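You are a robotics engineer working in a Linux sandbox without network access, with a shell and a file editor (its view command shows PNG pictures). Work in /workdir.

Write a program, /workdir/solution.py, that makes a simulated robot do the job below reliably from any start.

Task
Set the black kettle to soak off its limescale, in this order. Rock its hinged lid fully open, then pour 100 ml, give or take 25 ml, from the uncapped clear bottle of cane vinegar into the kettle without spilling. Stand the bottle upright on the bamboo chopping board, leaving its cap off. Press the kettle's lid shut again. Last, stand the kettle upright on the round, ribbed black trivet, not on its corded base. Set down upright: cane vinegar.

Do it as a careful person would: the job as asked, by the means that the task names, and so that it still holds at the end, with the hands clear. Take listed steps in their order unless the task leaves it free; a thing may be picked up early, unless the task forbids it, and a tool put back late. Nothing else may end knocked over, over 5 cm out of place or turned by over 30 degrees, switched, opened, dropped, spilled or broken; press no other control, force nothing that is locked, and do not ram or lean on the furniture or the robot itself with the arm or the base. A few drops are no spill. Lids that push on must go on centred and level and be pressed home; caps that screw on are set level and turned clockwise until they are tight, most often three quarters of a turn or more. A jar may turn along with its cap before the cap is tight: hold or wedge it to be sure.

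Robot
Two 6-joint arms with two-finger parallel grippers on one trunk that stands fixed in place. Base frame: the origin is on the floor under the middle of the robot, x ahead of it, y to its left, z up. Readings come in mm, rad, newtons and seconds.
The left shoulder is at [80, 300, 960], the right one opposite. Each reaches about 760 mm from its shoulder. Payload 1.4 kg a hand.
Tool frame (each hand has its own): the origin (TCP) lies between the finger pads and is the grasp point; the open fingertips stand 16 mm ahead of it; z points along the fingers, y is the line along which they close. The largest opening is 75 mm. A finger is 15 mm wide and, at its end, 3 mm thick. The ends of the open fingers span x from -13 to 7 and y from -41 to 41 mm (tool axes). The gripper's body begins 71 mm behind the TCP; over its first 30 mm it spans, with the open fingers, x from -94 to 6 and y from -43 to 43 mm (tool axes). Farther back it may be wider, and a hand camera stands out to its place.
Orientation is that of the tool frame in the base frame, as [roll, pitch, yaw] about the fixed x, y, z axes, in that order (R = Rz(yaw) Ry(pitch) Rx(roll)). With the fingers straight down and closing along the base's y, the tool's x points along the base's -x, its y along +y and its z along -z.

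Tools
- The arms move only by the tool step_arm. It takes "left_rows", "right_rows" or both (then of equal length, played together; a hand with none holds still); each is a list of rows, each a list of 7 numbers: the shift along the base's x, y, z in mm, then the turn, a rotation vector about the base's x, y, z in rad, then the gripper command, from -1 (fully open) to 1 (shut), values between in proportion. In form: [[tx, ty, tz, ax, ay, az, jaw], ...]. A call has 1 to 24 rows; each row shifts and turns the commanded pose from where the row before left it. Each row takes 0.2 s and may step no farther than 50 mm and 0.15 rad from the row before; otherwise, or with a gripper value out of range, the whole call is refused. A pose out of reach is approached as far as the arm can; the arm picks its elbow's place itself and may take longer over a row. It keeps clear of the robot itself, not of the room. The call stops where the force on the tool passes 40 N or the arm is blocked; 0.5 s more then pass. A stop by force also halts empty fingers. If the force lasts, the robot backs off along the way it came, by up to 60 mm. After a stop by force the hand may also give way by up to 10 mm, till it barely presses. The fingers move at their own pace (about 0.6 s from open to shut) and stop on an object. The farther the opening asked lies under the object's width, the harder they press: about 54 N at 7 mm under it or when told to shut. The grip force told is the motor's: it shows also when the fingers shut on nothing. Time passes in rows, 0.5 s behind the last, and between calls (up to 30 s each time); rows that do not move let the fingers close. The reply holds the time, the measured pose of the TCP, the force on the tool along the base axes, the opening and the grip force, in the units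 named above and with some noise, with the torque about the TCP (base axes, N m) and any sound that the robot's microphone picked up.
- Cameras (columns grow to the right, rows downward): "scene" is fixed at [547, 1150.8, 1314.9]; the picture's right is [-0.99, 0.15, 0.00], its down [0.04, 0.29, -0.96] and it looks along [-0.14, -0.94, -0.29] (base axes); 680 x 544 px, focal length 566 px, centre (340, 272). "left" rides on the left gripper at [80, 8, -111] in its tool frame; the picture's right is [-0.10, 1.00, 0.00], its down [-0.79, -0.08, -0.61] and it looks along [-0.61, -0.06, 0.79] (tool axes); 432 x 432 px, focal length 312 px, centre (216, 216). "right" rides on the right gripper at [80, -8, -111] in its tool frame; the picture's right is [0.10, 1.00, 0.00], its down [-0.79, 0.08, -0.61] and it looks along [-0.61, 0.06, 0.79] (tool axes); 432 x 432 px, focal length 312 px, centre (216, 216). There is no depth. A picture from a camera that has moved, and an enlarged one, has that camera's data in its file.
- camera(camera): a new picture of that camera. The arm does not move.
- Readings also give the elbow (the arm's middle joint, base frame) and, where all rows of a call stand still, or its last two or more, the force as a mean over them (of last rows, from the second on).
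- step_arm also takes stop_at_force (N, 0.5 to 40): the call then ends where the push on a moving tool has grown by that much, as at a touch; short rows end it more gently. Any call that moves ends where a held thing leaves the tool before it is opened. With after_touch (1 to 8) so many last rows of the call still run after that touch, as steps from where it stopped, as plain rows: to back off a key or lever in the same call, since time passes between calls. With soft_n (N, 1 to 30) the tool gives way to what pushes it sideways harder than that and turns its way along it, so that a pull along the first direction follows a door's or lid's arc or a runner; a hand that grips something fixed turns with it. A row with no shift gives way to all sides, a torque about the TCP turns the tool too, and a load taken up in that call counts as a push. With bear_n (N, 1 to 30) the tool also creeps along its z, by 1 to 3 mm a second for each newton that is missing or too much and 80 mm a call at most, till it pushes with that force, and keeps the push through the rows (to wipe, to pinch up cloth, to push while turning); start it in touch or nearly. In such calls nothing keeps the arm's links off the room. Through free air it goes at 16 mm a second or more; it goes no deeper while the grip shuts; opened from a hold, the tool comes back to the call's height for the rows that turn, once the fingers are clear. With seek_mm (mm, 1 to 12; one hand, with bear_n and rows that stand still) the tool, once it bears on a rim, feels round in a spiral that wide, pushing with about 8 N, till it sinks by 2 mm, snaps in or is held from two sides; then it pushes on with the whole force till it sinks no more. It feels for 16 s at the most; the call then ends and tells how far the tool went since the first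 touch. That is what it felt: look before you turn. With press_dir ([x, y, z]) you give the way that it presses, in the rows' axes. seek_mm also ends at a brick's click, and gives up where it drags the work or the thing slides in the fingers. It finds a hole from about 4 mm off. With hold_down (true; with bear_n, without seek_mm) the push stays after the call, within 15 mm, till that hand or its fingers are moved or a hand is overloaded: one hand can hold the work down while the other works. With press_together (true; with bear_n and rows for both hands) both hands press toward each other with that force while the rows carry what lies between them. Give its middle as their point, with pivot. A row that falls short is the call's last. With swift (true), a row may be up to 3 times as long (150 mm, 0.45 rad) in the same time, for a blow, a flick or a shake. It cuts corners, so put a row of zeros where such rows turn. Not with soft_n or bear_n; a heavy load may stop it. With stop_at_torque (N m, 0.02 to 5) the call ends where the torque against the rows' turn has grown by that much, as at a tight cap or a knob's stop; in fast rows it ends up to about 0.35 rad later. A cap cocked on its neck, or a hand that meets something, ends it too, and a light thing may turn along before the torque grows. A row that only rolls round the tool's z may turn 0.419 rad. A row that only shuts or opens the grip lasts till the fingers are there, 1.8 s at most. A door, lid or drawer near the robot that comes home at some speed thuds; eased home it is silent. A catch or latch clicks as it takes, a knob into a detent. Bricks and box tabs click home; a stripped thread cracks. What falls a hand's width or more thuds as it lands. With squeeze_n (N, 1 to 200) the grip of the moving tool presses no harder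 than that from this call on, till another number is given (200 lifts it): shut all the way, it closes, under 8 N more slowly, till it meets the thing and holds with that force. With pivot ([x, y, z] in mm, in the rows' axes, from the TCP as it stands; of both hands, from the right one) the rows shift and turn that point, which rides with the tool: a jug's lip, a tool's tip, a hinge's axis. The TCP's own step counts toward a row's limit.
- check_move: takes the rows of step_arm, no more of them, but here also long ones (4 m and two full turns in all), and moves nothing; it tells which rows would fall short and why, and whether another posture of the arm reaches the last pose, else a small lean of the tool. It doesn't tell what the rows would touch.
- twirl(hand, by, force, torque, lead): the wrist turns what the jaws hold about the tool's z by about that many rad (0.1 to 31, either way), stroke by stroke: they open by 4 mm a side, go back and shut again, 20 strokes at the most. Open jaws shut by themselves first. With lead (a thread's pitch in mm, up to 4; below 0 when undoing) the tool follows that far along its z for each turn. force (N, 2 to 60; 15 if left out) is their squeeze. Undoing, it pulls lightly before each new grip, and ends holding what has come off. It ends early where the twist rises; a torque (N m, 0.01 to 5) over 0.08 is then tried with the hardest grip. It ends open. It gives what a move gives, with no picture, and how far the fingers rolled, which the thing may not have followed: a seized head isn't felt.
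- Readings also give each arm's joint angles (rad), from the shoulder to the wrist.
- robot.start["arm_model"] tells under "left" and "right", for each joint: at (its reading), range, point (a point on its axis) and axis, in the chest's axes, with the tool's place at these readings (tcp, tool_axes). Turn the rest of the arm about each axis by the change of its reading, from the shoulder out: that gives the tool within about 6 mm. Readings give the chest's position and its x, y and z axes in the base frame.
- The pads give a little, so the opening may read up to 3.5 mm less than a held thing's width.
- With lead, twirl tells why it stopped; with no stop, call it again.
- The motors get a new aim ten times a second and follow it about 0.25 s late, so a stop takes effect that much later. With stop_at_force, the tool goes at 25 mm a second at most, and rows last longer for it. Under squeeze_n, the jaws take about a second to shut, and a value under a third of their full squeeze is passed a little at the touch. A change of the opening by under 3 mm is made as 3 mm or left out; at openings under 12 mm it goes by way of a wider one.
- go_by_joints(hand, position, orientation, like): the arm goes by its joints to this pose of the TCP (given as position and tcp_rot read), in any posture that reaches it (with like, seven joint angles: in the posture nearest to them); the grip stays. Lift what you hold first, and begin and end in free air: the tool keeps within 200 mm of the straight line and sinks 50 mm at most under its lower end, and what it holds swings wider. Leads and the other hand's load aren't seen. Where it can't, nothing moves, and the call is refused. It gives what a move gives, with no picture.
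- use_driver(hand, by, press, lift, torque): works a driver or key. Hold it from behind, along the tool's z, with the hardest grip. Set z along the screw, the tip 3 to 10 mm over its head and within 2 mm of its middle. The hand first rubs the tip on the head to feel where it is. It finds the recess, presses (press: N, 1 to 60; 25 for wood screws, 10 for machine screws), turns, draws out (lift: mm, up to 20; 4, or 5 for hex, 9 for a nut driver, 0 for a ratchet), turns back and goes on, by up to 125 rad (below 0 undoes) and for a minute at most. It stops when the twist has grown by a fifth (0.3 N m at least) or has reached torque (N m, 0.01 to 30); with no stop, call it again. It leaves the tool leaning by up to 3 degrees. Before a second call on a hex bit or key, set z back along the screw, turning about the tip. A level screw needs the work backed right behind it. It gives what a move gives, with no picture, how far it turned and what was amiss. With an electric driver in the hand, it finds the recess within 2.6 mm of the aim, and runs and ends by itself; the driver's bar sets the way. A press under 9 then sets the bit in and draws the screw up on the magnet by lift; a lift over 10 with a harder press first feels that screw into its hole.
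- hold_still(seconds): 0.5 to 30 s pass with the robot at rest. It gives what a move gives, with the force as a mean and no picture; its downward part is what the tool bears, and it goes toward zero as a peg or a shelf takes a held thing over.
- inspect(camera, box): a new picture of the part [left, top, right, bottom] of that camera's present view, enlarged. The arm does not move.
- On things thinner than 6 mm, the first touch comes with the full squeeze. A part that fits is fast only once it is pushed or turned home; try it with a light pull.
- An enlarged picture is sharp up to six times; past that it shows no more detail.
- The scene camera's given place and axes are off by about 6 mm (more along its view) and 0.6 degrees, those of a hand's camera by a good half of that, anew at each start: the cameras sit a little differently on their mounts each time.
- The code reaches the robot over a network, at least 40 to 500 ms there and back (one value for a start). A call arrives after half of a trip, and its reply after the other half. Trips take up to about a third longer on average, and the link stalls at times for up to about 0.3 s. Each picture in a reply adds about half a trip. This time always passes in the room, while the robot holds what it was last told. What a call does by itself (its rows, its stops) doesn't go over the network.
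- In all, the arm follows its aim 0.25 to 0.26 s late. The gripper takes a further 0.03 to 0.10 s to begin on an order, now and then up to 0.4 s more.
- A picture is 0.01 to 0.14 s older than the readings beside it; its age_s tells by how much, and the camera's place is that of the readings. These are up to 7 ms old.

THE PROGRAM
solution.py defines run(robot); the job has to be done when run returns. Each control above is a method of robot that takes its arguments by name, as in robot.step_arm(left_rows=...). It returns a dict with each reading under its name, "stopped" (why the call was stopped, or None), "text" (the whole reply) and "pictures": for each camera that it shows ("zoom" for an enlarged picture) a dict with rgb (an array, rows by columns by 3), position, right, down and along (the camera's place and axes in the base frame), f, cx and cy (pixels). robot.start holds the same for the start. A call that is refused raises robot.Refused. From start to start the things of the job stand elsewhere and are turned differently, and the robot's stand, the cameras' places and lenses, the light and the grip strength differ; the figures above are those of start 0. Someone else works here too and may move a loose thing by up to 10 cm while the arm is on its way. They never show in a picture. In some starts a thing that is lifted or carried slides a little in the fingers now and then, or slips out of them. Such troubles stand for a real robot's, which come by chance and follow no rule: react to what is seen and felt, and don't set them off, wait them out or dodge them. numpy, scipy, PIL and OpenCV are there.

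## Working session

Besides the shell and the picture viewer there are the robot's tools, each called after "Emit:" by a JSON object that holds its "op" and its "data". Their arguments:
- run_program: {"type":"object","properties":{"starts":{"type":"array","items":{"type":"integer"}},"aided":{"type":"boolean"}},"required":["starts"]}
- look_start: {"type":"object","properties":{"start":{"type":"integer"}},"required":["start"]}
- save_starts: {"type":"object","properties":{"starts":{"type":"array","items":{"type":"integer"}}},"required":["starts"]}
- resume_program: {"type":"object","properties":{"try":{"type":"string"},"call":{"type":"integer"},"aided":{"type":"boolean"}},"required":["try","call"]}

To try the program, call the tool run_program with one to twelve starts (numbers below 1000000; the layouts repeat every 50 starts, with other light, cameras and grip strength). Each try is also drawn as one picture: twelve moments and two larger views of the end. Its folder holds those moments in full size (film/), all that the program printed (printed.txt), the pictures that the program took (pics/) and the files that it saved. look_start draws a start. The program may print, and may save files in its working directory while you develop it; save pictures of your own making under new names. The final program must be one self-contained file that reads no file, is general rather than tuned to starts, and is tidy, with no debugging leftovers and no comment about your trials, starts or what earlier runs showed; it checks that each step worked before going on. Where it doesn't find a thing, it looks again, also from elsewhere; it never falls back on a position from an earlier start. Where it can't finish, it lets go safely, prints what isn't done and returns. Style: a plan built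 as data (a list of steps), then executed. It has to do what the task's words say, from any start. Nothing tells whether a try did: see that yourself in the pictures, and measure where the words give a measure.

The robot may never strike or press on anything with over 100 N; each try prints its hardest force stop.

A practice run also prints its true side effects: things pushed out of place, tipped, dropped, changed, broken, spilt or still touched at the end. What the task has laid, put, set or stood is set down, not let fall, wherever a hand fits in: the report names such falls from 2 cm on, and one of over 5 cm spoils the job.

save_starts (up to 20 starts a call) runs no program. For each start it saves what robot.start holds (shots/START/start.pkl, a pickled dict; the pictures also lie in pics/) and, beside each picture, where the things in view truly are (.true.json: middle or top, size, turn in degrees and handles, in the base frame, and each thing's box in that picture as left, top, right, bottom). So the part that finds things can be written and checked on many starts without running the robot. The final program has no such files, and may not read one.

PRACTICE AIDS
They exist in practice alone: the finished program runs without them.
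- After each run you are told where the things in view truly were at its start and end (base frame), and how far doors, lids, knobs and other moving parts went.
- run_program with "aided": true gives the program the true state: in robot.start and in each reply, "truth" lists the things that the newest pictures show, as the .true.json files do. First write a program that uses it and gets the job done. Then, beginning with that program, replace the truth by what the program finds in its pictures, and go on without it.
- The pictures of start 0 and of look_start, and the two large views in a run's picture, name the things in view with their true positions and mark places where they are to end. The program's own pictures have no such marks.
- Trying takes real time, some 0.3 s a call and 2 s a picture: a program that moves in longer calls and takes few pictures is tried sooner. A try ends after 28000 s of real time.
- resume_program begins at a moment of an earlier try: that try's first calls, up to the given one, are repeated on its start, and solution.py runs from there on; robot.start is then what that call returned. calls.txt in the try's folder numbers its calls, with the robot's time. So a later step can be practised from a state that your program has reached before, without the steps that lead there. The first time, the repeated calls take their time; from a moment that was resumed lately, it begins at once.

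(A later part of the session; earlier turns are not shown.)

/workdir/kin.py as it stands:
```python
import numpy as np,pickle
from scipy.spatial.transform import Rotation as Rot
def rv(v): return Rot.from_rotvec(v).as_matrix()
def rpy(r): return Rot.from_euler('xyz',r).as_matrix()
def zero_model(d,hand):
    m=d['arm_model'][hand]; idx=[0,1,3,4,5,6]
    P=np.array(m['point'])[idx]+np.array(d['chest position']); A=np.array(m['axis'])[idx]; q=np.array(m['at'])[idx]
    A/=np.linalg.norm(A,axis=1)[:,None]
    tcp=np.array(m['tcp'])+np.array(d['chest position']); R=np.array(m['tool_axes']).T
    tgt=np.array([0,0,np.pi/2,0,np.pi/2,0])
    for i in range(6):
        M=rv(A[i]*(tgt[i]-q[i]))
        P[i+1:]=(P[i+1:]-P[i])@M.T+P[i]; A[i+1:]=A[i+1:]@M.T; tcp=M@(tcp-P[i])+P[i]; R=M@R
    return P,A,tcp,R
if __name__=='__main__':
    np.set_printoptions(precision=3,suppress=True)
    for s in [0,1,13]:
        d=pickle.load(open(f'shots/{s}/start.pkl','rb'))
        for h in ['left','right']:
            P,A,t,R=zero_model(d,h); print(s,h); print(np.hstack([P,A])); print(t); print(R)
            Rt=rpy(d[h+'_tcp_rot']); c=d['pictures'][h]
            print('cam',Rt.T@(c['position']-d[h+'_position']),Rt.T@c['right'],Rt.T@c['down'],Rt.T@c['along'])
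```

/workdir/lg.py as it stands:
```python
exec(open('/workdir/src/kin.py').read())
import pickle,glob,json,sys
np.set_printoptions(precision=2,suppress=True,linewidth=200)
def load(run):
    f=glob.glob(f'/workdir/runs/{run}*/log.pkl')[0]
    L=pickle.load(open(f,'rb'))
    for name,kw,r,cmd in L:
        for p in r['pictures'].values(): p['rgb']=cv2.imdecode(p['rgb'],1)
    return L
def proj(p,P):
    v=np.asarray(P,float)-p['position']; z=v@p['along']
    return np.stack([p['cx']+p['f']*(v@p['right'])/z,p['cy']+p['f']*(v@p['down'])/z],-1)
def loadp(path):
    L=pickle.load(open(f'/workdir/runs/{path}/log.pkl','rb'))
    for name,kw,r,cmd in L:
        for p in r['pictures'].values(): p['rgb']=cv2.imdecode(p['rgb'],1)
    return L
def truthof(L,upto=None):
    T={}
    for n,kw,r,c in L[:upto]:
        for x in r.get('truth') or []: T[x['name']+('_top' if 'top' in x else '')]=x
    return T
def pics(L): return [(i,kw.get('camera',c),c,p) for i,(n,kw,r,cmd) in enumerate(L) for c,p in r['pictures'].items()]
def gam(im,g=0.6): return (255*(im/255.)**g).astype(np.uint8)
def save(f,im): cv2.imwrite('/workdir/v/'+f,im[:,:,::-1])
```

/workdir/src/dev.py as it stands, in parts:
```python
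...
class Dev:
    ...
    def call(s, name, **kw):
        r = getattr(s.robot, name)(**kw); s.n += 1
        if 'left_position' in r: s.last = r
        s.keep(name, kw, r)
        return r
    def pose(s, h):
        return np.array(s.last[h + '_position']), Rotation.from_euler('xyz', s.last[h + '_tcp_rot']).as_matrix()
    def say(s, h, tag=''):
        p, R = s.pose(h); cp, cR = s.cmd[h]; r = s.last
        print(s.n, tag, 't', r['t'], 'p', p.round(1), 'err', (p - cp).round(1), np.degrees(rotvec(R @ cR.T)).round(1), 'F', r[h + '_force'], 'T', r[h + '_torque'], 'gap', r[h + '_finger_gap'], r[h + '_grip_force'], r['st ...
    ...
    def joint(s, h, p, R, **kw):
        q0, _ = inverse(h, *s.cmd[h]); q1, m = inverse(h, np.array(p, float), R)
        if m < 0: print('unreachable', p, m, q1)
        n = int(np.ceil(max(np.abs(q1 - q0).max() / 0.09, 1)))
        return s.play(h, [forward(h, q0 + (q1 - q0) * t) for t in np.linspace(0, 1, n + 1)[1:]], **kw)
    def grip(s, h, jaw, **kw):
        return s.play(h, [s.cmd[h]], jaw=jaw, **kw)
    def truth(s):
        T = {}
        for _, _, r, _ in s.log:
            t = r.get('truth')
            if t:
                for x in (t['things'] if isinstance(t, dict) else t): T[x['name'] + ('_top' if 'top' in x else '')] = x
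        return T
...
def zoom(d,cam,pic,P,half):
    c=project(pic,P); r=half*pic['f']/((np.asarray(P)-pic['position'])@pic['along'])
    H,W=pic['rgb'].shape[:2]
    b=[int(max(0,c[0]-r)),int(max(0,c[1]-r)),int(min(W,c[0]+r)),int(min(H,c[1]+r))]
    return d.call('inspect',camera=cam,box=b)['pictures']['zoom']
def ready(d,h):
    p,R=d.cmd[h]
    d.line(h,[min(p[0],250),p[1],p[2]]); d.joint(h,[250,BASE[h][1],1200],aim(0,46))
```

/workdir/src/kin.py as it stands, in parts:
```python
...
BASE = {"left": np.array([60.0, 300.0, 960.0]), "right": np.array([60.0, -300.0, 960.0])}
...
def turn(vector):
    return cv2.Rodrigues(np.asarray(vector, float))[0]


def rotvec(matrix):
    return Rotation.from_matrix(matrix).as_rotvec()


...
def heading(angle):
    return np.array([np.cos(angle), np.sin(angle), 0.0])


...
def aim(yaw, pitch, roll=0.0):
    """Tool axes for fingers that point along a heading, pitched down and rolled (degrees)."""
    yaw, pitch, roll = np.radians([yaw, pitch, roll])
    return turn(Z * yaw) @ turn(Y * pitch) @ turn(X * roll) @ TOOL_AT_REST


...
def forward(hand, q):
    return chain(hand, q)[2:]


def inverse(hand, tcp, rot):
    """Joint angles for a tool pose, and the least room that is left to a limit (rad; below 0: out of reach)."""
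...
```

View /workdir/v/m.png

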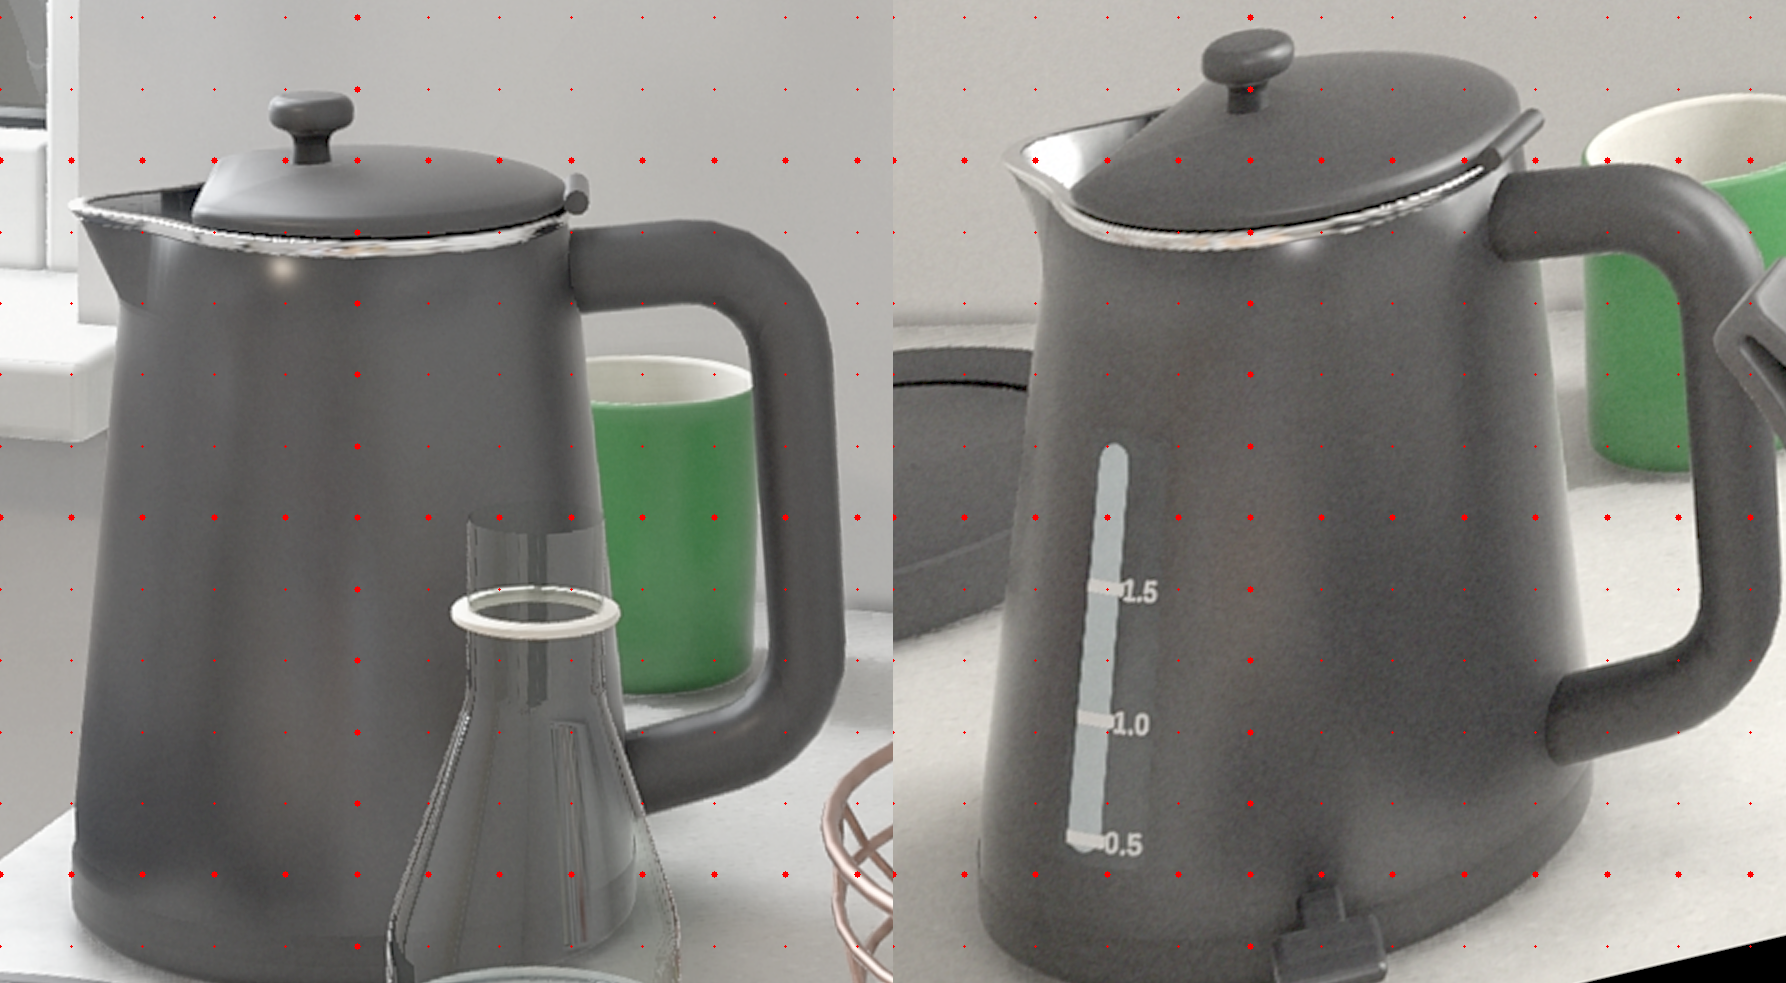

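```bash
cd /workdir; cat > src/vis.py <<'E'


# ---------------------------------------------------------------- pictures and model fitting

def frame(rot=np.eye(3), position=(0, 0, 0)):
    matrix = np.eye(4)
    matrix[:3, :3], matrix[:3, 3] = rot, position
    return matrix


def carry(matrix, points):
    return np.asarray(points) @ matrix[:3, :3].T + matrix[:3, 3]


def nudged(pose, step, about=(0, 0, 0)):
    """A pose shifted by step[:3] and turned by step[3:6] round one of its own points (world axes)."""
    rot, centre = turn(step[3:6]), carry(pose, about)
    return frame(rot, centre - rot @ centre + step[:3]) @ pose


def ring(radius, height, count=48, centre=(0, 0)):
    a = np.arange(count) * 2 * np.pi / count
    return np.c_[centre[0] + radius * np.cos(a), centre[1] + radius * np.sin(a), np.full(count, height)]


class Picture:
    """A picture with its camera; 'layers' holds the maps that edges and lines are sought in."""

    def __init__(self, data, hidden=None):
        self.rgb = data["rgb"]
        u, _, vt = np.linalg.svd(np.c_[data["right"], data["down"], data["along"]])
        self.pose = frame(u @ vt, data["position"])
        self.f, self.centre = data["f"], np.array([data["cx"] - 0.5, data["cy"] - 0.5])
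        self.seen = np.ones(self.rgb.shape[:2], np.float32) if hidden is None else 1 - hidden.astype(np.float32)
        self.light = np.log(self.rgb.astype(np.float32) + 14)
        self.layers = {}

    def layer(self, name, blur):
        if (name, blur) not in self.layers:
            red, green, blue = self.light.transpose(2, 0, 1)
            grey = (red + green + blue) / 3
            source = {"grey": grey, "blue": 2.0 * (blue - red) - 0.5 * grey}[name]
            self.layers[name, blur] = cv2.GaussianBlur(source, (0, 0), blur)
        return self.layers[name, blur]

    def pixels(self, local):
        return self.centre + self.f * local[..., :2] / np.maximum(local[..., 2:], 5.0)

    def project(self, points):
        return self.pixels(carry(np.linalg.inv(self.pose), points))

    def on_level(self, pixels, height):
        rays = np.c_[(np.atleast_2d(pixels) - self.centre) / self.f, np.ones(len(np.atleast_2d(pixels)))]
        rays = rays @ self.pose[:3, :3].T
        return self.pose[:3, 3] + rays * ((height - self.pose[2, 3]) / rays[:, 2:])


def sample(image, pixels, border=cv2.BORDER_REPLICATE):
    flat = np.ascontiguousarray(pixels, np.float32).reshape(-1, 2)
    padded = np.zeros((len(flat) // 512 + 1, 512, 2), np.float32)
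    padded.reshape(-1, 2)[:len(flat)] = flat
    values = cv2.remap(image, padded, None, cv2.INTER_LINEAR, borderMode=border)
    return values.reshape(-1, *image.shape[2:])[:len(flat)].reshape(*pixels.shape[:-1], *image.shape[2:])


def outline(parts, local_of, step):
    """Points on the joint outline of convex parts: (point, a point farther along it, part number).

    The outside lies to the same side of each pair. local_of takes a part's points to camera axes.
    """
    hulls, found = [], []
    for k, part in enumerate(parts):
        local = local_of(part)
        flat = (1000 * local[:, :2] / np.maximum(local[:, 2:], 5.0)).astype(np.float32)
        order = cv2.convexHull(flat, returnPoints=False)[:, 0]
        hulls.append(flat[order])
        corners = part[np.r_[order, order[0]]]
        run = np.r_[0, np.cumsum(np.linalg.norm(np.diff(corners, axis=0), axis=1))]
        at = np.arange(step[k] / 2, run[-1], step[k])
        pair = [np.stack([np.interp(at + d, run, c, period=run[-1]) for c in corners.T], 1) for d in (0, 1.0, -1.0)]
        found.append(np.c_[pair[0], pair[0] + (pair[1] - pair[2]) / 2, np.full(len(at), k)])
    found = np.vstack(found)
    local = local_of(found[:, :3])
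    flat, keep = 1000 * local[:, :2] / np.maximum(local[:, 2:], 5.0), local[:, 2] > 30
    for k, hull in enumerate(hulls):
        side = np.roll(hull, -1, 0) - hull
        side /= np.linalg.norm(side, axis=1, keepdims=True) + 1e-9
        offset = flat[:, None] - hull
        depth = (side[:, 0] * offset[..., 1] - side[:, 1] * offset[..., 0]).min(1)
        keep &= (found[:, 6] == k) | (depth < -200 / local[:, 2])
    return found[keep, :3], found[keep, 3:6], found[keep, 6].astype(int)


class Marks:
    """Model points to be matched: each is an edge (width 0) or a line of some width (mm) in a layer."""

    def __init__(self, points, onward, layer="grey", width=0.0, contrast=0.5, moving=None):
        self.points, self.onward, self.layer, self.width, self.contrast = points, onward, layer, width, contrast
        self.moving = np.zeros(len(points), bool) if moving is None else moving


def evidence(picture, marks, pixels, normals, width, blur):
    """How well each pixel shows the mark: 1 for the expected contrast or more, 0 for none."""
    image = picture.layer(marks.layer, blur)
    if marks.width:
        out = normals * (0.5 * width + 1.2 * blur + 0.4)
        middle = sample(image, pixels)
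        rise = np.minimum(middle - sample(image, pixels + out), middle - sample(image, pixels - out))
    else:
        out = normals * (1.2 * blur)
        rise = sample(image, pixels + out) - sample(image, pixels - out)
    return rise / marks.contrast


def placed(picture, marks, to_camera):
    """Pixels, normals and pixels per mm of marks; to_camera holds the fixed and the moving part's transform."""
    both = np.stack([marks.points, marks.onward])
    local = np.where(marks.moving[:, None], carry(to_camera[1], both), carry(to_camera[0], both))
    here, there = picture.pixels(local)
    along = there - here
    along /= np.linalg.norm(along, axis=1, keepdims=True) + 1e-9
    return here, np.c_[along[:, 1], -along[:, 0]], picture.f / np.maximum(local[0, :, 2], 5.0)


def fit(sightings, start, spread, reaches=(6, 4, 2.5, 1.5, 1.5)):
    """Least-squares fit of parameters to pictures, with a Gaussian prior round zero.

    A sighting is (picture, marks_of, pose_of): pose_of(x) gives the thing's transforms to the camera, and
    marks_of(transforms) its marks. Returns the parameters, the share of marks matched in each picture,
    and the parameters' covariance. Reaches are in thousandths of a radian times five, or pixels if more.
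    """
    x, spread = np.array(start, float), np.asarray(spread, float)
    for reach in reaches:
        matches, shares = [], []
        for picture, marks_of, pose_of in sightings:
            to_camera, hits, tried = pose_of(x), 0, 0
            for marks in marks_of(to_camera):
                if not len(marks.points):
                    continue
                pixels, normals, scale = placed(picture, marks, to_camera)
                span = max(2.0, reach * np.median(scale))
                shifts = np.linspace(-span, span, 2 * int(np.ceil(span * 2)) + 1)
                probes = pixels[:, None] + shifts[:, None] * normals[:, None]
                seen = sample(picture.seen, probes, cv2.BORDER_CONSTANT) > 0.99
                score = seen * evidence(picture, marks, probes, normals[:, None],
                                        (marks.width * scale)[:, None, None], 0.9)
                peak = np.zeros_like(score)
                peak[:, 1:-1] = (score[:, 1:-1] >= score[:, :-2]) & (score[:, 1:-1] > score[:, 2:]) & seen[:, 2:] & seen[:, :-2]
                best = np.argmax(peak * np.tanh(np.maximum(score, 0)) * (1 - 0.5 * (shifts / span) ** 2), 1)
                best, rows = np.clip(best, 1, len(shifts) - 2), np.arange(len(best))
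                a, b, c = (score[rows, best + d] for d in (-1, 0, 1))
                offset = shifts[best] + (shifts[1] - shifts[0]) * np.clip(0.5 * (a - c) / (a - 2 * b + c - 1e-9), -1, 1)
                weight = peak[rows, best] * np.clip(b, 0, 1) * (b > 0.25)
                tried += seen[:, len(shifts) // 2].sum()
                hits += ((weight > 0) & (np.abs(offset) < np.maximum(1.2, 0.9 * scale))).sum()
                matches.append((picture, marks, pose_of, pixels + offset[:, None] * normals, normals, weight,
                                span, np.hypot(0.6, 0.6 * scale)))
            shares.append(hits / max(tried, 25))

        def misses(x):
            poses = {id(m[2]): None for m in matches}
            for m in matches:
                if poses[id(m[2])] is None:
                    poses[id(m[2])] = m[2](x)
            return np.concatenate([((placed(m[0], m[1], poses[id(m[2])])[0] - m[3]) * m[4]).sum(1) for m in matches])

        if not matches:
            return x, [0.0] * len(sightings), np.diag(spread ** 2)
        weight, noise = np.concatenate([m[5] for m in matches]), np.concatenate([m[7] for m in matches])
        span = np.concatenate([np.full(len(m[5]), m[6]) for m in matches])
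        miss = misses(x)
        slopes = np.stack([(misses(x + 0.01 * d) - miss) * 100 for d in np.diag(spread)], 1)
        step = np.zeros(len(x))
        for width in (1.0, 0.6, 0.4, 0.3):
            w = weight / noise ** 2 / (1 + ((miss + slopes @ step) / np.maximum(width * span, 0.6)) ** 2) ** 2
            normal = slopes.T @ (slopes * w[:, None]) + np.eye(len(x))
            step = -np.linalg.solve(normal, slopes.T @ (w * miss) + x / spread)
        x = x + step * spread
    return x, shares, np.linalg.inv(normal) * np.outer(spread, spread)
E
cat > kshape.py <<'E'
exec(open('lg.py').read()); exec(open('src/vis.py').read())
from scipy.interpolate import CubicSpline
S0=dict(rb=78,rm=69.5,rt=60.3,zb=14,lid0=59,lid1=45,lid2=25,lz0=200,lz1=205.5,lz2=209,lz3=210.3,cut=-36,kr=12,kz0=217.5,kz1=228,ks=5,
 hr=11.5,hy=11.5,h0z=178,h1x=95,h1z=181,h2x=110,h2z=175,h3x=119.5,h3z=160,h4x=121.5,h4z=140,h5x=125.5,h5z=72,h6x=121,h6z=55,h7x=108,h7z=43.5,h8z=36,sx=-82,sz=166,sw=28)
def fib(n):
    i=np.arange(n)+.5; z=1-2*i/n; a=i*np.pi*(3-5**.5); r=np.sqrt(1-z*z); return np.c_[r*np.cos(a),r*np.sin(a),z]
BALL=fib(300)
def parts(S):
    s=type('s',(),S)
    body=np.vstack([ring(s.rb-2,0,64),ring(s.rb,2.5,64),ring(s.rb,s.zb,64),ring(s.rm,105,64),ring(s.rt,194,64)])
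    spout=np.array([[s.sx,2,195],[s.sx,-2,195],[-54,s.sw,195],[-54,-s.sw,195],[-63,0,s.sz],[-55,s.sw*.8,s.sz+8],[-55,-s.sw*.8,s.sz+8]])
    line=np.array([[55,s.h0z],[s.h1x,s.h1z],[s.h2x,s.h2z],[s.h3x,s.h3z],[s.h4x,s.h4z],[s.h5x,s.h5z],[s.h6x,s.h6z],[s.h7x,s.h7z],[70,s.h8z]])
    line=np.c_[line[:,0],0*line[:,0],line[:,1]]; ball=BALL*[s.hr,s.hy,s.hr]
    H=[np.vstack([a+ball,b+ball]) for a,b in zip(line,line[1:])]
    lid=np.vstack([ring(s.lid0,197.5),ring(s.lid0,s.lz0),ring(s.lid1,s.lz1),ring(s.lid2,s.lz2),ring(8,s.lz3)]); lid[:,0]=np.maximum(lid[:,0],s.cut)
    knob=np.vstack([ring(s.kr*k,s.kz0+(s.kz1-s.kz0)*z,24,(-16,0)) for k,z in [(.6,0),(.92,.2),(1,.5),(.92,.8),(.6,1)]])
    stem=np.vstack([ring(s.ks,z,16,(-16,0)) for z in (207,219)])
    return [body,spout]+H+[lid,knob,stem],[5,4]+[5]*len(H)+[4,2,2]
def marks_for(S):
    P,st=parts(S)
    def f(tc):
        a,b,k=outline(P,lambda p:carry(tc[0],p),st); return [Marks(a,b)]
    return f
def draw(pic,marks,tc,z=1):
    im=cv2.resize(gam(pic.rgb),None,fx=z,fy=z,interpolation=cv2.INTER_CUBIC)
    for m in marks:
        if len(m.points)==0: continue
        px,n,_=placed(pic,m,tc)
        for p in px: cv2.circle(im,tuple(int(v) for v in np.clip((p+.5)*z*4-2,-9999,9999)),4,(255,0,0),-1,cv2.LINE_AA,2)
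    return im
def coarse(pic,marks,tc,rng,blur=2.0):
    best=0
    d=np.stack(np.meshgrid(*[np.arange(-rng,rng+1,2.)]*2),-1).reshape(-1,1,2)
    for m in marks:
        px,n,sc=placed(pic,m,tc); pr=px+d
        best=best+(np.tanh(evidence(pic,m,pr,n,(m.width*sc)[:,None],blur))*sample(pic.seen,pr,cv2.BORDER_CONSTANT)).sum(1)
    return d[np.argmax(best),0]
def grip_mask(shape=(432,432)):
    m=np.zeros(shape,np.uint8); m[305:]=1
    cv2.fillPoly(m,[np.array([[0,290],[125,160],[150,160],[150,310],[0,310]]),np.array([[280,310],[280,160],[310,160],[432,290],[432,310]])],1)
    return m
if __name__=='__main__':
    data=[]
    for run in ['004_start0']+[f'005_start{s}' for s in [1,2,3,8,9,10]]:
        L=loadp(run); T=truthof(L); K=frame(turn(Z*np.radians(T['kettle']['yaw'])),np.array(T['kettle lid']['centre'])-[0,0,199])
        ps=[[p for i,cam,c,p in pics(L) if c=='zoom'][0]]+[p for i,cam,c,p in pics(L) if c=='right' and i>0][:3]
        for j,p in enumerate(ps):
            pic=Picture(p,grip_mask() if j else None); mf=marks_for(S0)
            def pose_of(x,pic=pic,K=K): 
                t=np.linalg.inv(pic.pose@frame(turn(x[3:]),x[:3]))@K; return t,t
            x=np.zeros(6); dd=coarse(pic,mf(pose_of(x)),pose_of(x),50); x[3:5]=dd[1]/pic.f,-dd[0]/pic.f
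            sp=[10,10,10,.05,.05,.05] if j else [6,6,10,.01,.01,.01]
            x,sh,C=fit([(pic,mf,pose_of)],x,sp,(8,6,4,3,2,1.5))
            print(run,j,x[:3],np.degrees(x[3:]),sh)
            data.append((pic,pose_of,x,sp))
    ims=[cv2.resize(draw(p,mf(po(x)),po(x)),(432,432)) for p,po,x,sp in data]
    save('m.png',np.vstack([np.hstack(ims[i:i+4]) for i in (0,4,8)]))
    pickle.dump([(p,po(x)[0],sp) for p,po,x,sp in data],open('/tmp/kd.pkl','wb'))
E
time python3 kshape.py
```

```text
004_start0 0 [  2.08  -3.68 -16.85] [ 0.61 -0.67  0.47] [np.float64(0.6285714285714286)]
004_start0 1 [-12.83   6.93   2.18] [1.38 3.05 0.16] [np.float64(0.6740331491712708)]
004_start0 2 [-7.77  9.73 -1.31] [ 1.95  2.01 -0.29] [np.float64(0.648854961832061)]
004_start0 3 [-4.6   8.88 -2.54] [ 1.94  1.84 -0.66] [np.float64(0.6125)]
005_start1 0 [  1.11  -1.29 -19.46] [-0.08 -0.42  0.89] [np.float64(0.6484018264840182)]
005_start1 1 [-2.68  1.58  4.76] [ 2.01  0.08 -0.49] [np.float64(0.7985611510791367)]
005_start1 2 [0.9  3.62 5.76] [ 2.76 -0.14 -0.11] [np.float64(0.7063492063492064)]
005_start2 0 [ -0.41  -2.62 -11.4 ] [-0.1  -0.19  0.1 ] [np.float64(0.5970873786407767)]
005_start2 1 [ 0.19 -5.47  1.89] [-0.62 -0.39 -1.14] [np.float64(0.7984496124031008)]
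005_start2 2 [4.88 6.71 0.98] [ 1.55 -1.16 -0.78] [np.float64(0.8048780487804879)]
005_start3 0 [ 0.66  3.86 -6.78] [-0.73 -0.47  0.23] [np.float64(0.6267605633802817)]
005_start3 1 [-3.45 -6.46 -2.2 ] [-1.03 -0.55  2.6 ] [np.float64(0.8491620111731844)]
005_start3 2 [-1.73 17.51 -6.8 ] [ 3.65 -1.    1.02] [np.float64(0.6153846153846154)]
005_start8 0 [1.45 1.99 6.69] [-0.21 -0.14  0.72] [np.float64(0.6223776223776224)]
005_start8 1 [ 2.75 -8.39 -6.81] [-0.94  0.11 -1.32] [np.float64(0.8267716535433071)]
005_start8 2 [-1.37  0.82 -5.31] [ 0.72  1.25 -1.21] [np.float64(0.7441860465116279)]
005_start9 0 [-2.18 -0.5   3.59] [-0.2  -0.25 -0.51] [np.float64(0.6564885496183206)]
005_start9 1 [ 4.03 -6.66 -7.04] [-1.38  0.33 -1.89] [np.float64(0.7803030303030303)]
005_start9 2 [ 2.45  5.52 -9.29] [ 0.21  0.23 -1.23] [np.float64(0.7615894039735099)]
005_start10 0 [ 1.4   0.21 -2.48] [ 0.13 -0.07  0.98] [np.float64(0.46258503401360546)]
005_start10 1 [ 1.76  2.33 -4.21] [-2.11 -0.52  1.61] [np.float64(0.7616279069767442)]
005_start10 2 [ 2.41  5.62 -4.31] [-1.59 -0.63  1.21] [np.float64(0.7350427350427351)]
real	0m3.143s
user	0m2.743s
sys	0m0.652s
```

View /workdir/v/m.png

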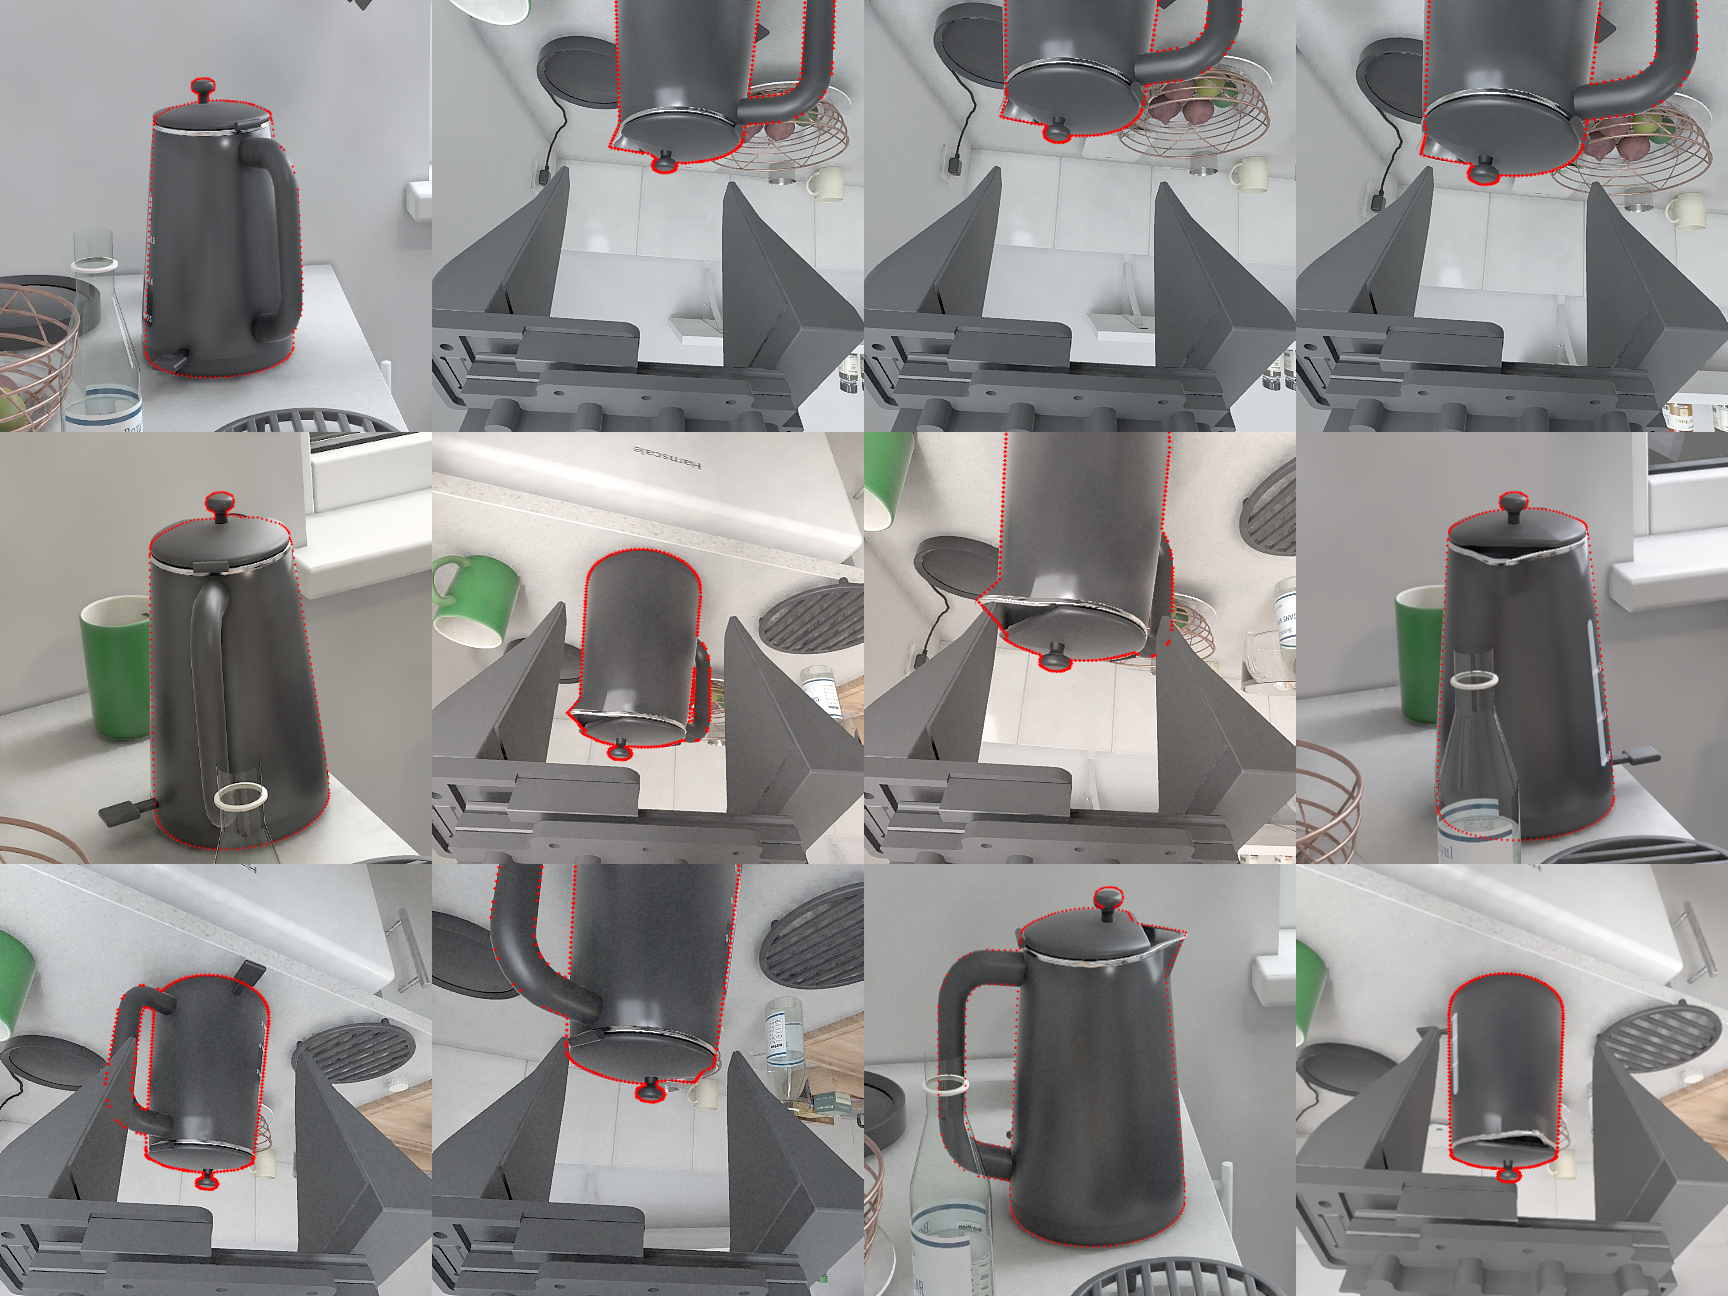

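```bash
cd /workdir; cat > kref.py <<'E'
import sys
src=open('kshape.py').read().split("if __name__")[0]; exec(src)
from scipy.spatial import cKDTree
D=pickle.load(open('/tmp/kd.pkl','rb')); S=dict(S0); keys=[k for k in S if k not in('rb','zb','sw')]
def samples(pic,t,PS):
    a,b,k=outline(PS[0],lambda p:carry(t,p),[s/2 for s in PS[1]]); m=Marks(a,b); return placed(pic,m,(t,t))+(k,m)
for it in range(5):
    PS=parts(S); PP=[parts({**S,k:S[k]+.3}) for k in keys]
    Hs=np.eye(len(keys))/3**2; gs=np.array([S[k]-S0[k] for k in keys])/3**2; st=[]; tot=[]
    for i,(pic,t,sp) in enumerate(D):
        po=lambda x,t=t:(np.linalg.inv(frame(turn(x[3:]),x[:3]))@t,)*2
        x,sh,C=fit([(pic,marks_for(S),po)],np.zeros(6),sp,(3,2,1.5)); t=po(x)[0]; D[i]=(pic,t,sp); tot+=sh
        px,n,sc,k,m=samples(pic,t,PS)
        sh=np.linspace(-1,1,41)*max(2,3*np.median(sc)); pr=px[:,None]+sh[:,None]*n[:,None]
        e=evidence(pic,m,pr,n[:,None],0,0.9)*(sample(pic.seen,pr,cv2.BORDER_CONSTANT)>.99); b=e.argmax(1); ok=(e.max(1)>.6)&(b>0)&(b<40)
        pts=pr[np.arange(len(b)),b][ok]; kk=k[ok]; noise=np.hypot(.5,.5*sc[ok])
        def res(t,PS):
            px,n,sc,k,m=samples(pic,t,PS); d,j=cKDTree(px).query(pts); return ((px[j]-pts)*n[j]).sum(1)/noise
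        r=res(t,PS); w=1/(1+(r/1.5)**2)**2
        Js=np.stack([(res(t,P)-r)/.3 for P in PP],1); Js=np.clip(Js,-3,3)
        Jp=np.stack([(res(np.linalg.inv(frame(turn(d[3:]),d[:3]))@t,PS)-r)*50 for d in np.diag(sp)/50],1)
        A=np.linalg.inv(Jp.T@(Jp*w[:,None])+np.eye(6)); B=Js.T@(Jp*w[:,None])
        Hs+=Js.T@(Js*w[:,None])-B@A@B.T; gs+=Js.T@(w*r)-B@A@(Jp.T@(w*r))
    for k,v in zip(keys,-np.linalg.solve(Hs,gs)): S[k]+=v
    print(np.mean(tot),{k:round(float(v),1) for k,v in S.items()})
E
time python3 kref.py
```

```text
0.7028699692619483 {'rb': 78.0, 'rm': 69.4, 'rt': 60.0, 'zb': 14.0, 'lid0': 58.8, 'lid1': 46.6, 'lid2': 23.2, 'lz0': 200.4, 'lz1': 205.2, 'lz2': 209.0, 'lz3': 210.3, 'cut': -36.9, 'kr': 12.0, 'kz0': 217.4, 'kz1': 227.6, 'ks': 5.1, 'hr': 11.5, 'hy': 11.1, 'h0z': 177.6, 'h1x': 95.7, 'h1z': 181.5, 'h2x': 110.9, 'h2z': 175.3, 'h3x': 120.2, 'h3z': 160.1, 'h4x': 122.1, 'h4z': 139.0, 'h5x': 126.2, 'h5z': 70.4, 'h6x': 121.3, 'h6z': 55.2, 'h7x': 108.7, 'h7z': 44.8, 'h8z': 35.3, 'sx': -82.0, 'sz': 163.2, 'sw': 28.0}
0.7305621941066949 {'rb': 78.0, 'rm': 69.3, 'rt': 59.7, 'zb': 14.0, 'lid0': 58.8, 'lid1': 48.0, 'lid2': 22.1, 'lz0': 200.6, 'lz1': 204.9, 'lz2': 208.8, 'lz3': 210.3, 'cut': -37.3, 'kr': 12.0, 'kz0': 217.2, 'kz1': 227.2, 'ks': 5.1, 'hr': 11.4, 'hy': 10.9, 'h0z': 177.4, 'h1x': 95.7, 'h1z': 181.7, 'h2x': 111.2, 'h2z': 175.6, 'h3x': 120.6, 'h3z': 160.5, 'h4x': 122.4, 'h4z': 138.7, 'h5x': 126.6, 'h5z': 70.3, 'h6x': 121.4, 'h6z': 54.9, 'h7x': 109.1, 'h7z': 45.4, 'h8z': 35.0, 'sx': -82.3, 'sz': 163.0, 'sw': 28.0}
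0.7389877487516475 {'rb': 78.0, 'rm': 69.3, 'rt': 59.3, 'zb': 14.0, 'lid0': 58.7, 'lid1': 49.5, 'lid2': 21.7, 'lz0': 200.7, 'lz1': 204.5, 'lz2': 208.5, 'lz3': 210.3, 'cut': -38.0, 'kr': 12.0, 'kz0': 217.1, 'kz1': 227.0, 'ks': 5.1, 'hr': 11.4, 'hy': 10.8, 'h0z': 177.5, 'h1x': 95.8, 'h1z': 181.9, 'h2x': 111.1, 'h2z': 175.9, 'h3x': 120.6, 'h3z': 161.2, 'h4x': 122.5, 'h4z': 139.4, 'h5x': 126.8, 'h5z': 69.9, 'h6x': 121.3, 'h6z': 54.9, 'h7x': 109.2, 'h7z': 45.7, 'h8z': 34.8, 'sx': -82.2, 'sz': 161.1, 'sw': 28.0}
0.7539381139552751 {'rb': 78.0, 'rm': 69.3, 'rt': 59.1, 'zb': 14.0, 'lid0': 58.6, 'lid1': 50.2, 'lid2': 22.1, 'lz0': 200.9, 'lz1': 204.4, 'lz2': 208.2, 'lz3': 210.5, 'cut': -38.3, 'kr': 12.0, 'kz0': 216.9, 'kz1': 226.9, 'ks': 5.1, 'hr': 11.4, 'hy': 10.8, 'h0z': 177.7, 'h1x': 96.0, 'h1z': 182.2, 'h2x': 111.3, 'h2z': 176.0, 'h3x': 120.6, 'h3z': 161.8, 'h4x': 122.6, 'h4z': 139.2, 'h5x': 127.0, 'h5z': 70.0, 'h6x': 121.3, 'h6z': 55.0, 'h7x': 109.7, 'h7z': 46.0, 'h8z': 34.9, 'sx': -82.3, 'sz': 160.5, 'sw': 28.0}
0.7628888213215343 {'rb': 78.0, 'rm': 69.3, 'rt': 59.0, 'zb': 14.0, 'lid0': 58.6, 'lid1': 50.8, 'lid2': 23.7, 'lz0': 201.0, 'lz1': 204.4, 'lz2': 207.7, 'lz3': 210.7, 'cut': -38.6, 'kr': 12.0, 'kz0': 216.9, 'kz1': 226.9, 'ks': 5.2, 'hr': 11.4, 'hy': 10.8, 'h0z': 178.0, 'h1x': 96.3, 'h1z': 182.5, 'h2x': 111.5, 'h2z': 176.1, 'h3x': 120.6, 'h3z': 162.2, 'h4x': 122.7, 'h4z': 139.0, 'h5x': 127.2, 'h5z': 70.2, 'h6x': 121.5, 'h6z': 55.1, 'h7x': 109.6, 'h7z': 46.2, 'h8z': 35.0, 'sx': -82.5, 'sz': 160.4, 'sw': 28.0}
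real	0m48.789s
user	0m47.449s
sys	0m1.535s
```

```bash
cd /workdir; cat > src/kettle.py <<'E'


# ---------------------------------------------------------------- the kettle

COUNTER = 900.0
RIM_HEIGHT, RIM_RADIUS, FOOT_RADIUS = 196.0, 59.0, 78.0
HINGE, KNOB, LID_OPEN = np.array([58.0, 0, 199]), np.array([-16.0, 0, 222]), np.radians(82)
HANDLE_RADIUS = 11.2
HANDLE = np.array([[55, 0, 178], [96, 0, 182.3], [111.3, 0, 176], [120.6, 0, 162], [122.6, 0, 139],
                   [127, 0, 70], [121.4, 0, 55], [109.6, 0, 46], [70, 0, 35]])
SWITCH = heading(np.radians(-61.5))


def lid_frame(angle):
    return nudged(np.eye(4), np.r_[0, 0, 0, 0, angle, 0], HINGE)


def kettle_parts():
    """Convex parts of the body and of the lid. Origin: the middle of the foot; x points to the handle."""
    k = np.arange(160) + 0.5
    height, a = 1 - k / 80, k * np.pi * (3 - 5 ** 0.5)
    ball = HANDLE_RADIUS * np.c_[np.sqrt(1 - height ** 2) * np.cos(a), np.sqrt(1 - height ** 2) * np.sin(a), height]
    pot = np.vstack([ring(r, z, 64) for r, z in ((76, 0), (78, 2.5), (78, 14), (69.3, 105), (59.3, 195))])
    spout = np.array([[-82.3, 2, 195], [-82.3, -2, 195], [-53, 27, 195], [-53, -27, 195], [-63, 0, 161],
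                      [-56, 22, 170], [-56, -22, 170]])
    across = np.cross(Z, SWITCH)
    lever = np.array([SWITCH * r + across * s + Z * z for r in (95, 119) for s in (-11, 11) for z in (19.5, 25.5)])
    dome = np.vstack([ring(r, z) for r, z in ((58.6, 197.5), (58.6, 200.8), (50, 204.4), (23, 208.4), (8, 210.3))])
    dome[:, 0] = np.maximum(dome[:, 0], -38)
    cap = np.vstack([ring(r, z, 24, KNOB[:2]) for r, z in ((7, 217), (11, 219), (12, 222), (11, 225), (7, 227))])
    stem = np.vstack([ring(5.1, z, 16, KNOB[:2]) for z in (207, 219)])
    handle = [np.vstack([a + ball, b + ball]) for a, b in zip(HANDLE, HANDLE[1:])]
    return [pot, spout, lever] + handle, [dome, cap, stem]


BODY_PARTS, LID_PARTS = kettle_parts()


def kettle_marks(to_camera, step=5.0):
    swing = np.linalg.inv(to_camera[0]) @ to_camera[1]
    parts = BODY_PARTS + [carry(swing, part) for part in LID_PARTS]
    steps = [step] * len(BODY_PARTS) + [0.8 * step, 0.4 * step, 0.4 * step]
    points, onward, part = outline(parts, lambda p: carry(to_camera[0], p), steps)
    moving, back = part >= len(BODY_PARTS), np.linalg.inv(swing)
    points[moving], onward[moving] = carry(back, points[moving]), carry(back, onward[moving])
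    return [Marks(points, onward, moving=moving)]
E
cat > src/dev2.py <<'E'
def grip_mask(shape=(432,432)):
    m=np.zeros(shape,np.uint8); m[305:]=1
    cv2.fillPoly(m,[np.array([[0,290],[125,160],[150,160],[150,310],[0,310]]),np.array([[280,310],[280,160],[310,160],[432,290],[432,310]])],1)
    return m
def coarse(pic,marks,tc,rng,blur=2.0):
    best=0
    d=np.stack(np.meshgrid(*[np.arange(-rng,rng+1,2.)]*2),-1).reshape(-1,1,2)
    for m in marks:
        px,n,sc=placed(pic,m,tc); pr=px+d
        best=best+(np.tanh(evidence(pic,m,pr,n,(m.width*sc)[:,None],blur))*sample(pic.seen,pr,cv2.BORDER_CONSTANT)).sum(1)
    return d[np.argmax(best),0]
def kframe(T):
    a=np.radians(T['kettle']['yaw']); c=np.array(T['kettle']['centre'])-28*heading(a); return frame(turn(Z*a),[c[0],c[1],900])
def hand_fix(d,h,W,marks_of,lid=0.0):
    "true tool pose from a picture of a thing at W; stores the joint offsets"
    pic=Picture(d.call('camera',camera=h)['pictures'][h],grip_mask())
    read=frame(*d.pose(h)[::-1]); mount=np.linalg.inv(read)@pic.pose
    q=inverse(h,*d.pose(h))[0]; guess=frame(*forward(h,q+d.dq[h])[::-1])@mount
    def pose_of(x):
        t=np.linalg.inv(guess@frame(turn(x[3:]),x[:3]))@W; return t,t@lid_frame(lid)
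    x=np.zeros(6); dd=coarse(pic,marks_of(pose_of(x)),pose_of(x),40); x[3:5]=dd[1]/pic.f,-dd[0]/pic.f
    x,sh,C=fit([(pic,marks_of,pose_of)],x,[7,7,7,.04,.04,.03],(8,6,4,3,2,1.5))
    true=guess@frame(turn(x[3:]),x[:3])@np.linalg.inv(mount)
    d.dq[h]=inverse(h,true[:3,3],true[:3,:3])[0]-q
    print('fix',h,np.round(sh,2),'tcp err',(true-read)[:3,3].round(1),'rot',np.degrees(rotvec(true[:3,:3]@read[:3,:3].T)).round(1),'dq',np.degrees(d.dq[h]).round(1))
def tocmd(d,h,p,R):
    q,m=inverse(h,np.array(p,float),R)
    if m<0: print('unreachable',p,m,q)
    return forward(h,q-d.dq[h])
def true_pose(d,h): return forward(h,inverse(h,*d.pose(h))[0]+d.dq[h])
def goto(d,h,p,R,joint=False,settle=1,**kw):
    c=tocmd(d,h,p,R)
    (d.joint if joint else d.line)(h,*c,**kw)
    for i in range(settle):
        mp,mR=d.pose(h); cp,cR=d.cmd[h]
        if np.linalg.norm(c[0]-mp)>1.5: d.line(h,cp+c[0]-mp,c[1]@mR.T@cR)
def snap(d,P,half=170):
    return zoom(d,'scene',d.log[0][2]['pictures']['scene'],P,half)
E
cat > mk.sh <<'E'
#!/bin/bash
cat src/kin.py src/vis.py src/kettle.py src/dev.py src/dev2.py "$@" > solution.py
E
cat > e3.py <<'E'
def main(d):
    d.dq={h:np.zeros(6) for h in BASE}; h='right'
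    for a in ['right','left']: ready(d,a)
    T=d.truth(); K=kframe(T); k=carry(K,KNOB)
    R=aim(25,40); z=R[:,2]
    goto(d,h,k-z*100-[0,0,15],R,joint=True); hand_fix(d,h,K,kettle_marks)
    goto(d,h,k-z*45,R); hand_fix(d,h,K,kettle_marks); snap(d,k+[-60,0,30],200)
    goto(d,h,k-z*7,R); hand_fix(d,h,K,kettle_marks); print(true_pose(d,h)[0]-(k-7*z)); goto(d,h,k-z*7,R)
    snap(d,k,90)
    d.grip(h,1,squeeze_n=30); d.say(h,'grip'); snap(d,k,90); d.call('camera',camera=h)
    c0=frame(*d.cmd[h][::-1]); t0=frame(*true_pose(d,h)[::-1]); off=np.linalg.inv(t0)@frame(*forward(h,inverse(h,*d.cmd[h])[0]+d.dq[h])[::-1])
    for a in [6,12,25,40,55,70,82]:
        M=K@lid_frame(np.radians(a))@np.linalg.inv(K)@t0@off
        d.line(h,*tocmd(d,h,M[:3,3],M[:3,:3]),mm=8,rad=.08); d.say(h,f'lid {a}')
        r=d.call('camera',camera='scene'); print([ (t['now'],t['pivot']) for t in r['truth'] if t['name']=='kettle lid'])
        if a in(40,82): snap(d,k,170)
    d.grip(h,0.0); p,R=d.cmd[h]; d.line(h,p-R[:,2]*60); d.say(h,'off')
    r=d.call('camera',camera='scene'); print([ (t['now'],t['pivot']) for t in r['truth'] if t['name']=='kettle lid']); snap(d,k,170)
    d.grip(h,-1)
    d.joint(h,k+[-130,0,130],aim(0,44)); d.call('camera',camera=h)
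E
./mk.sh e3.py
```

```text
(no output)
```

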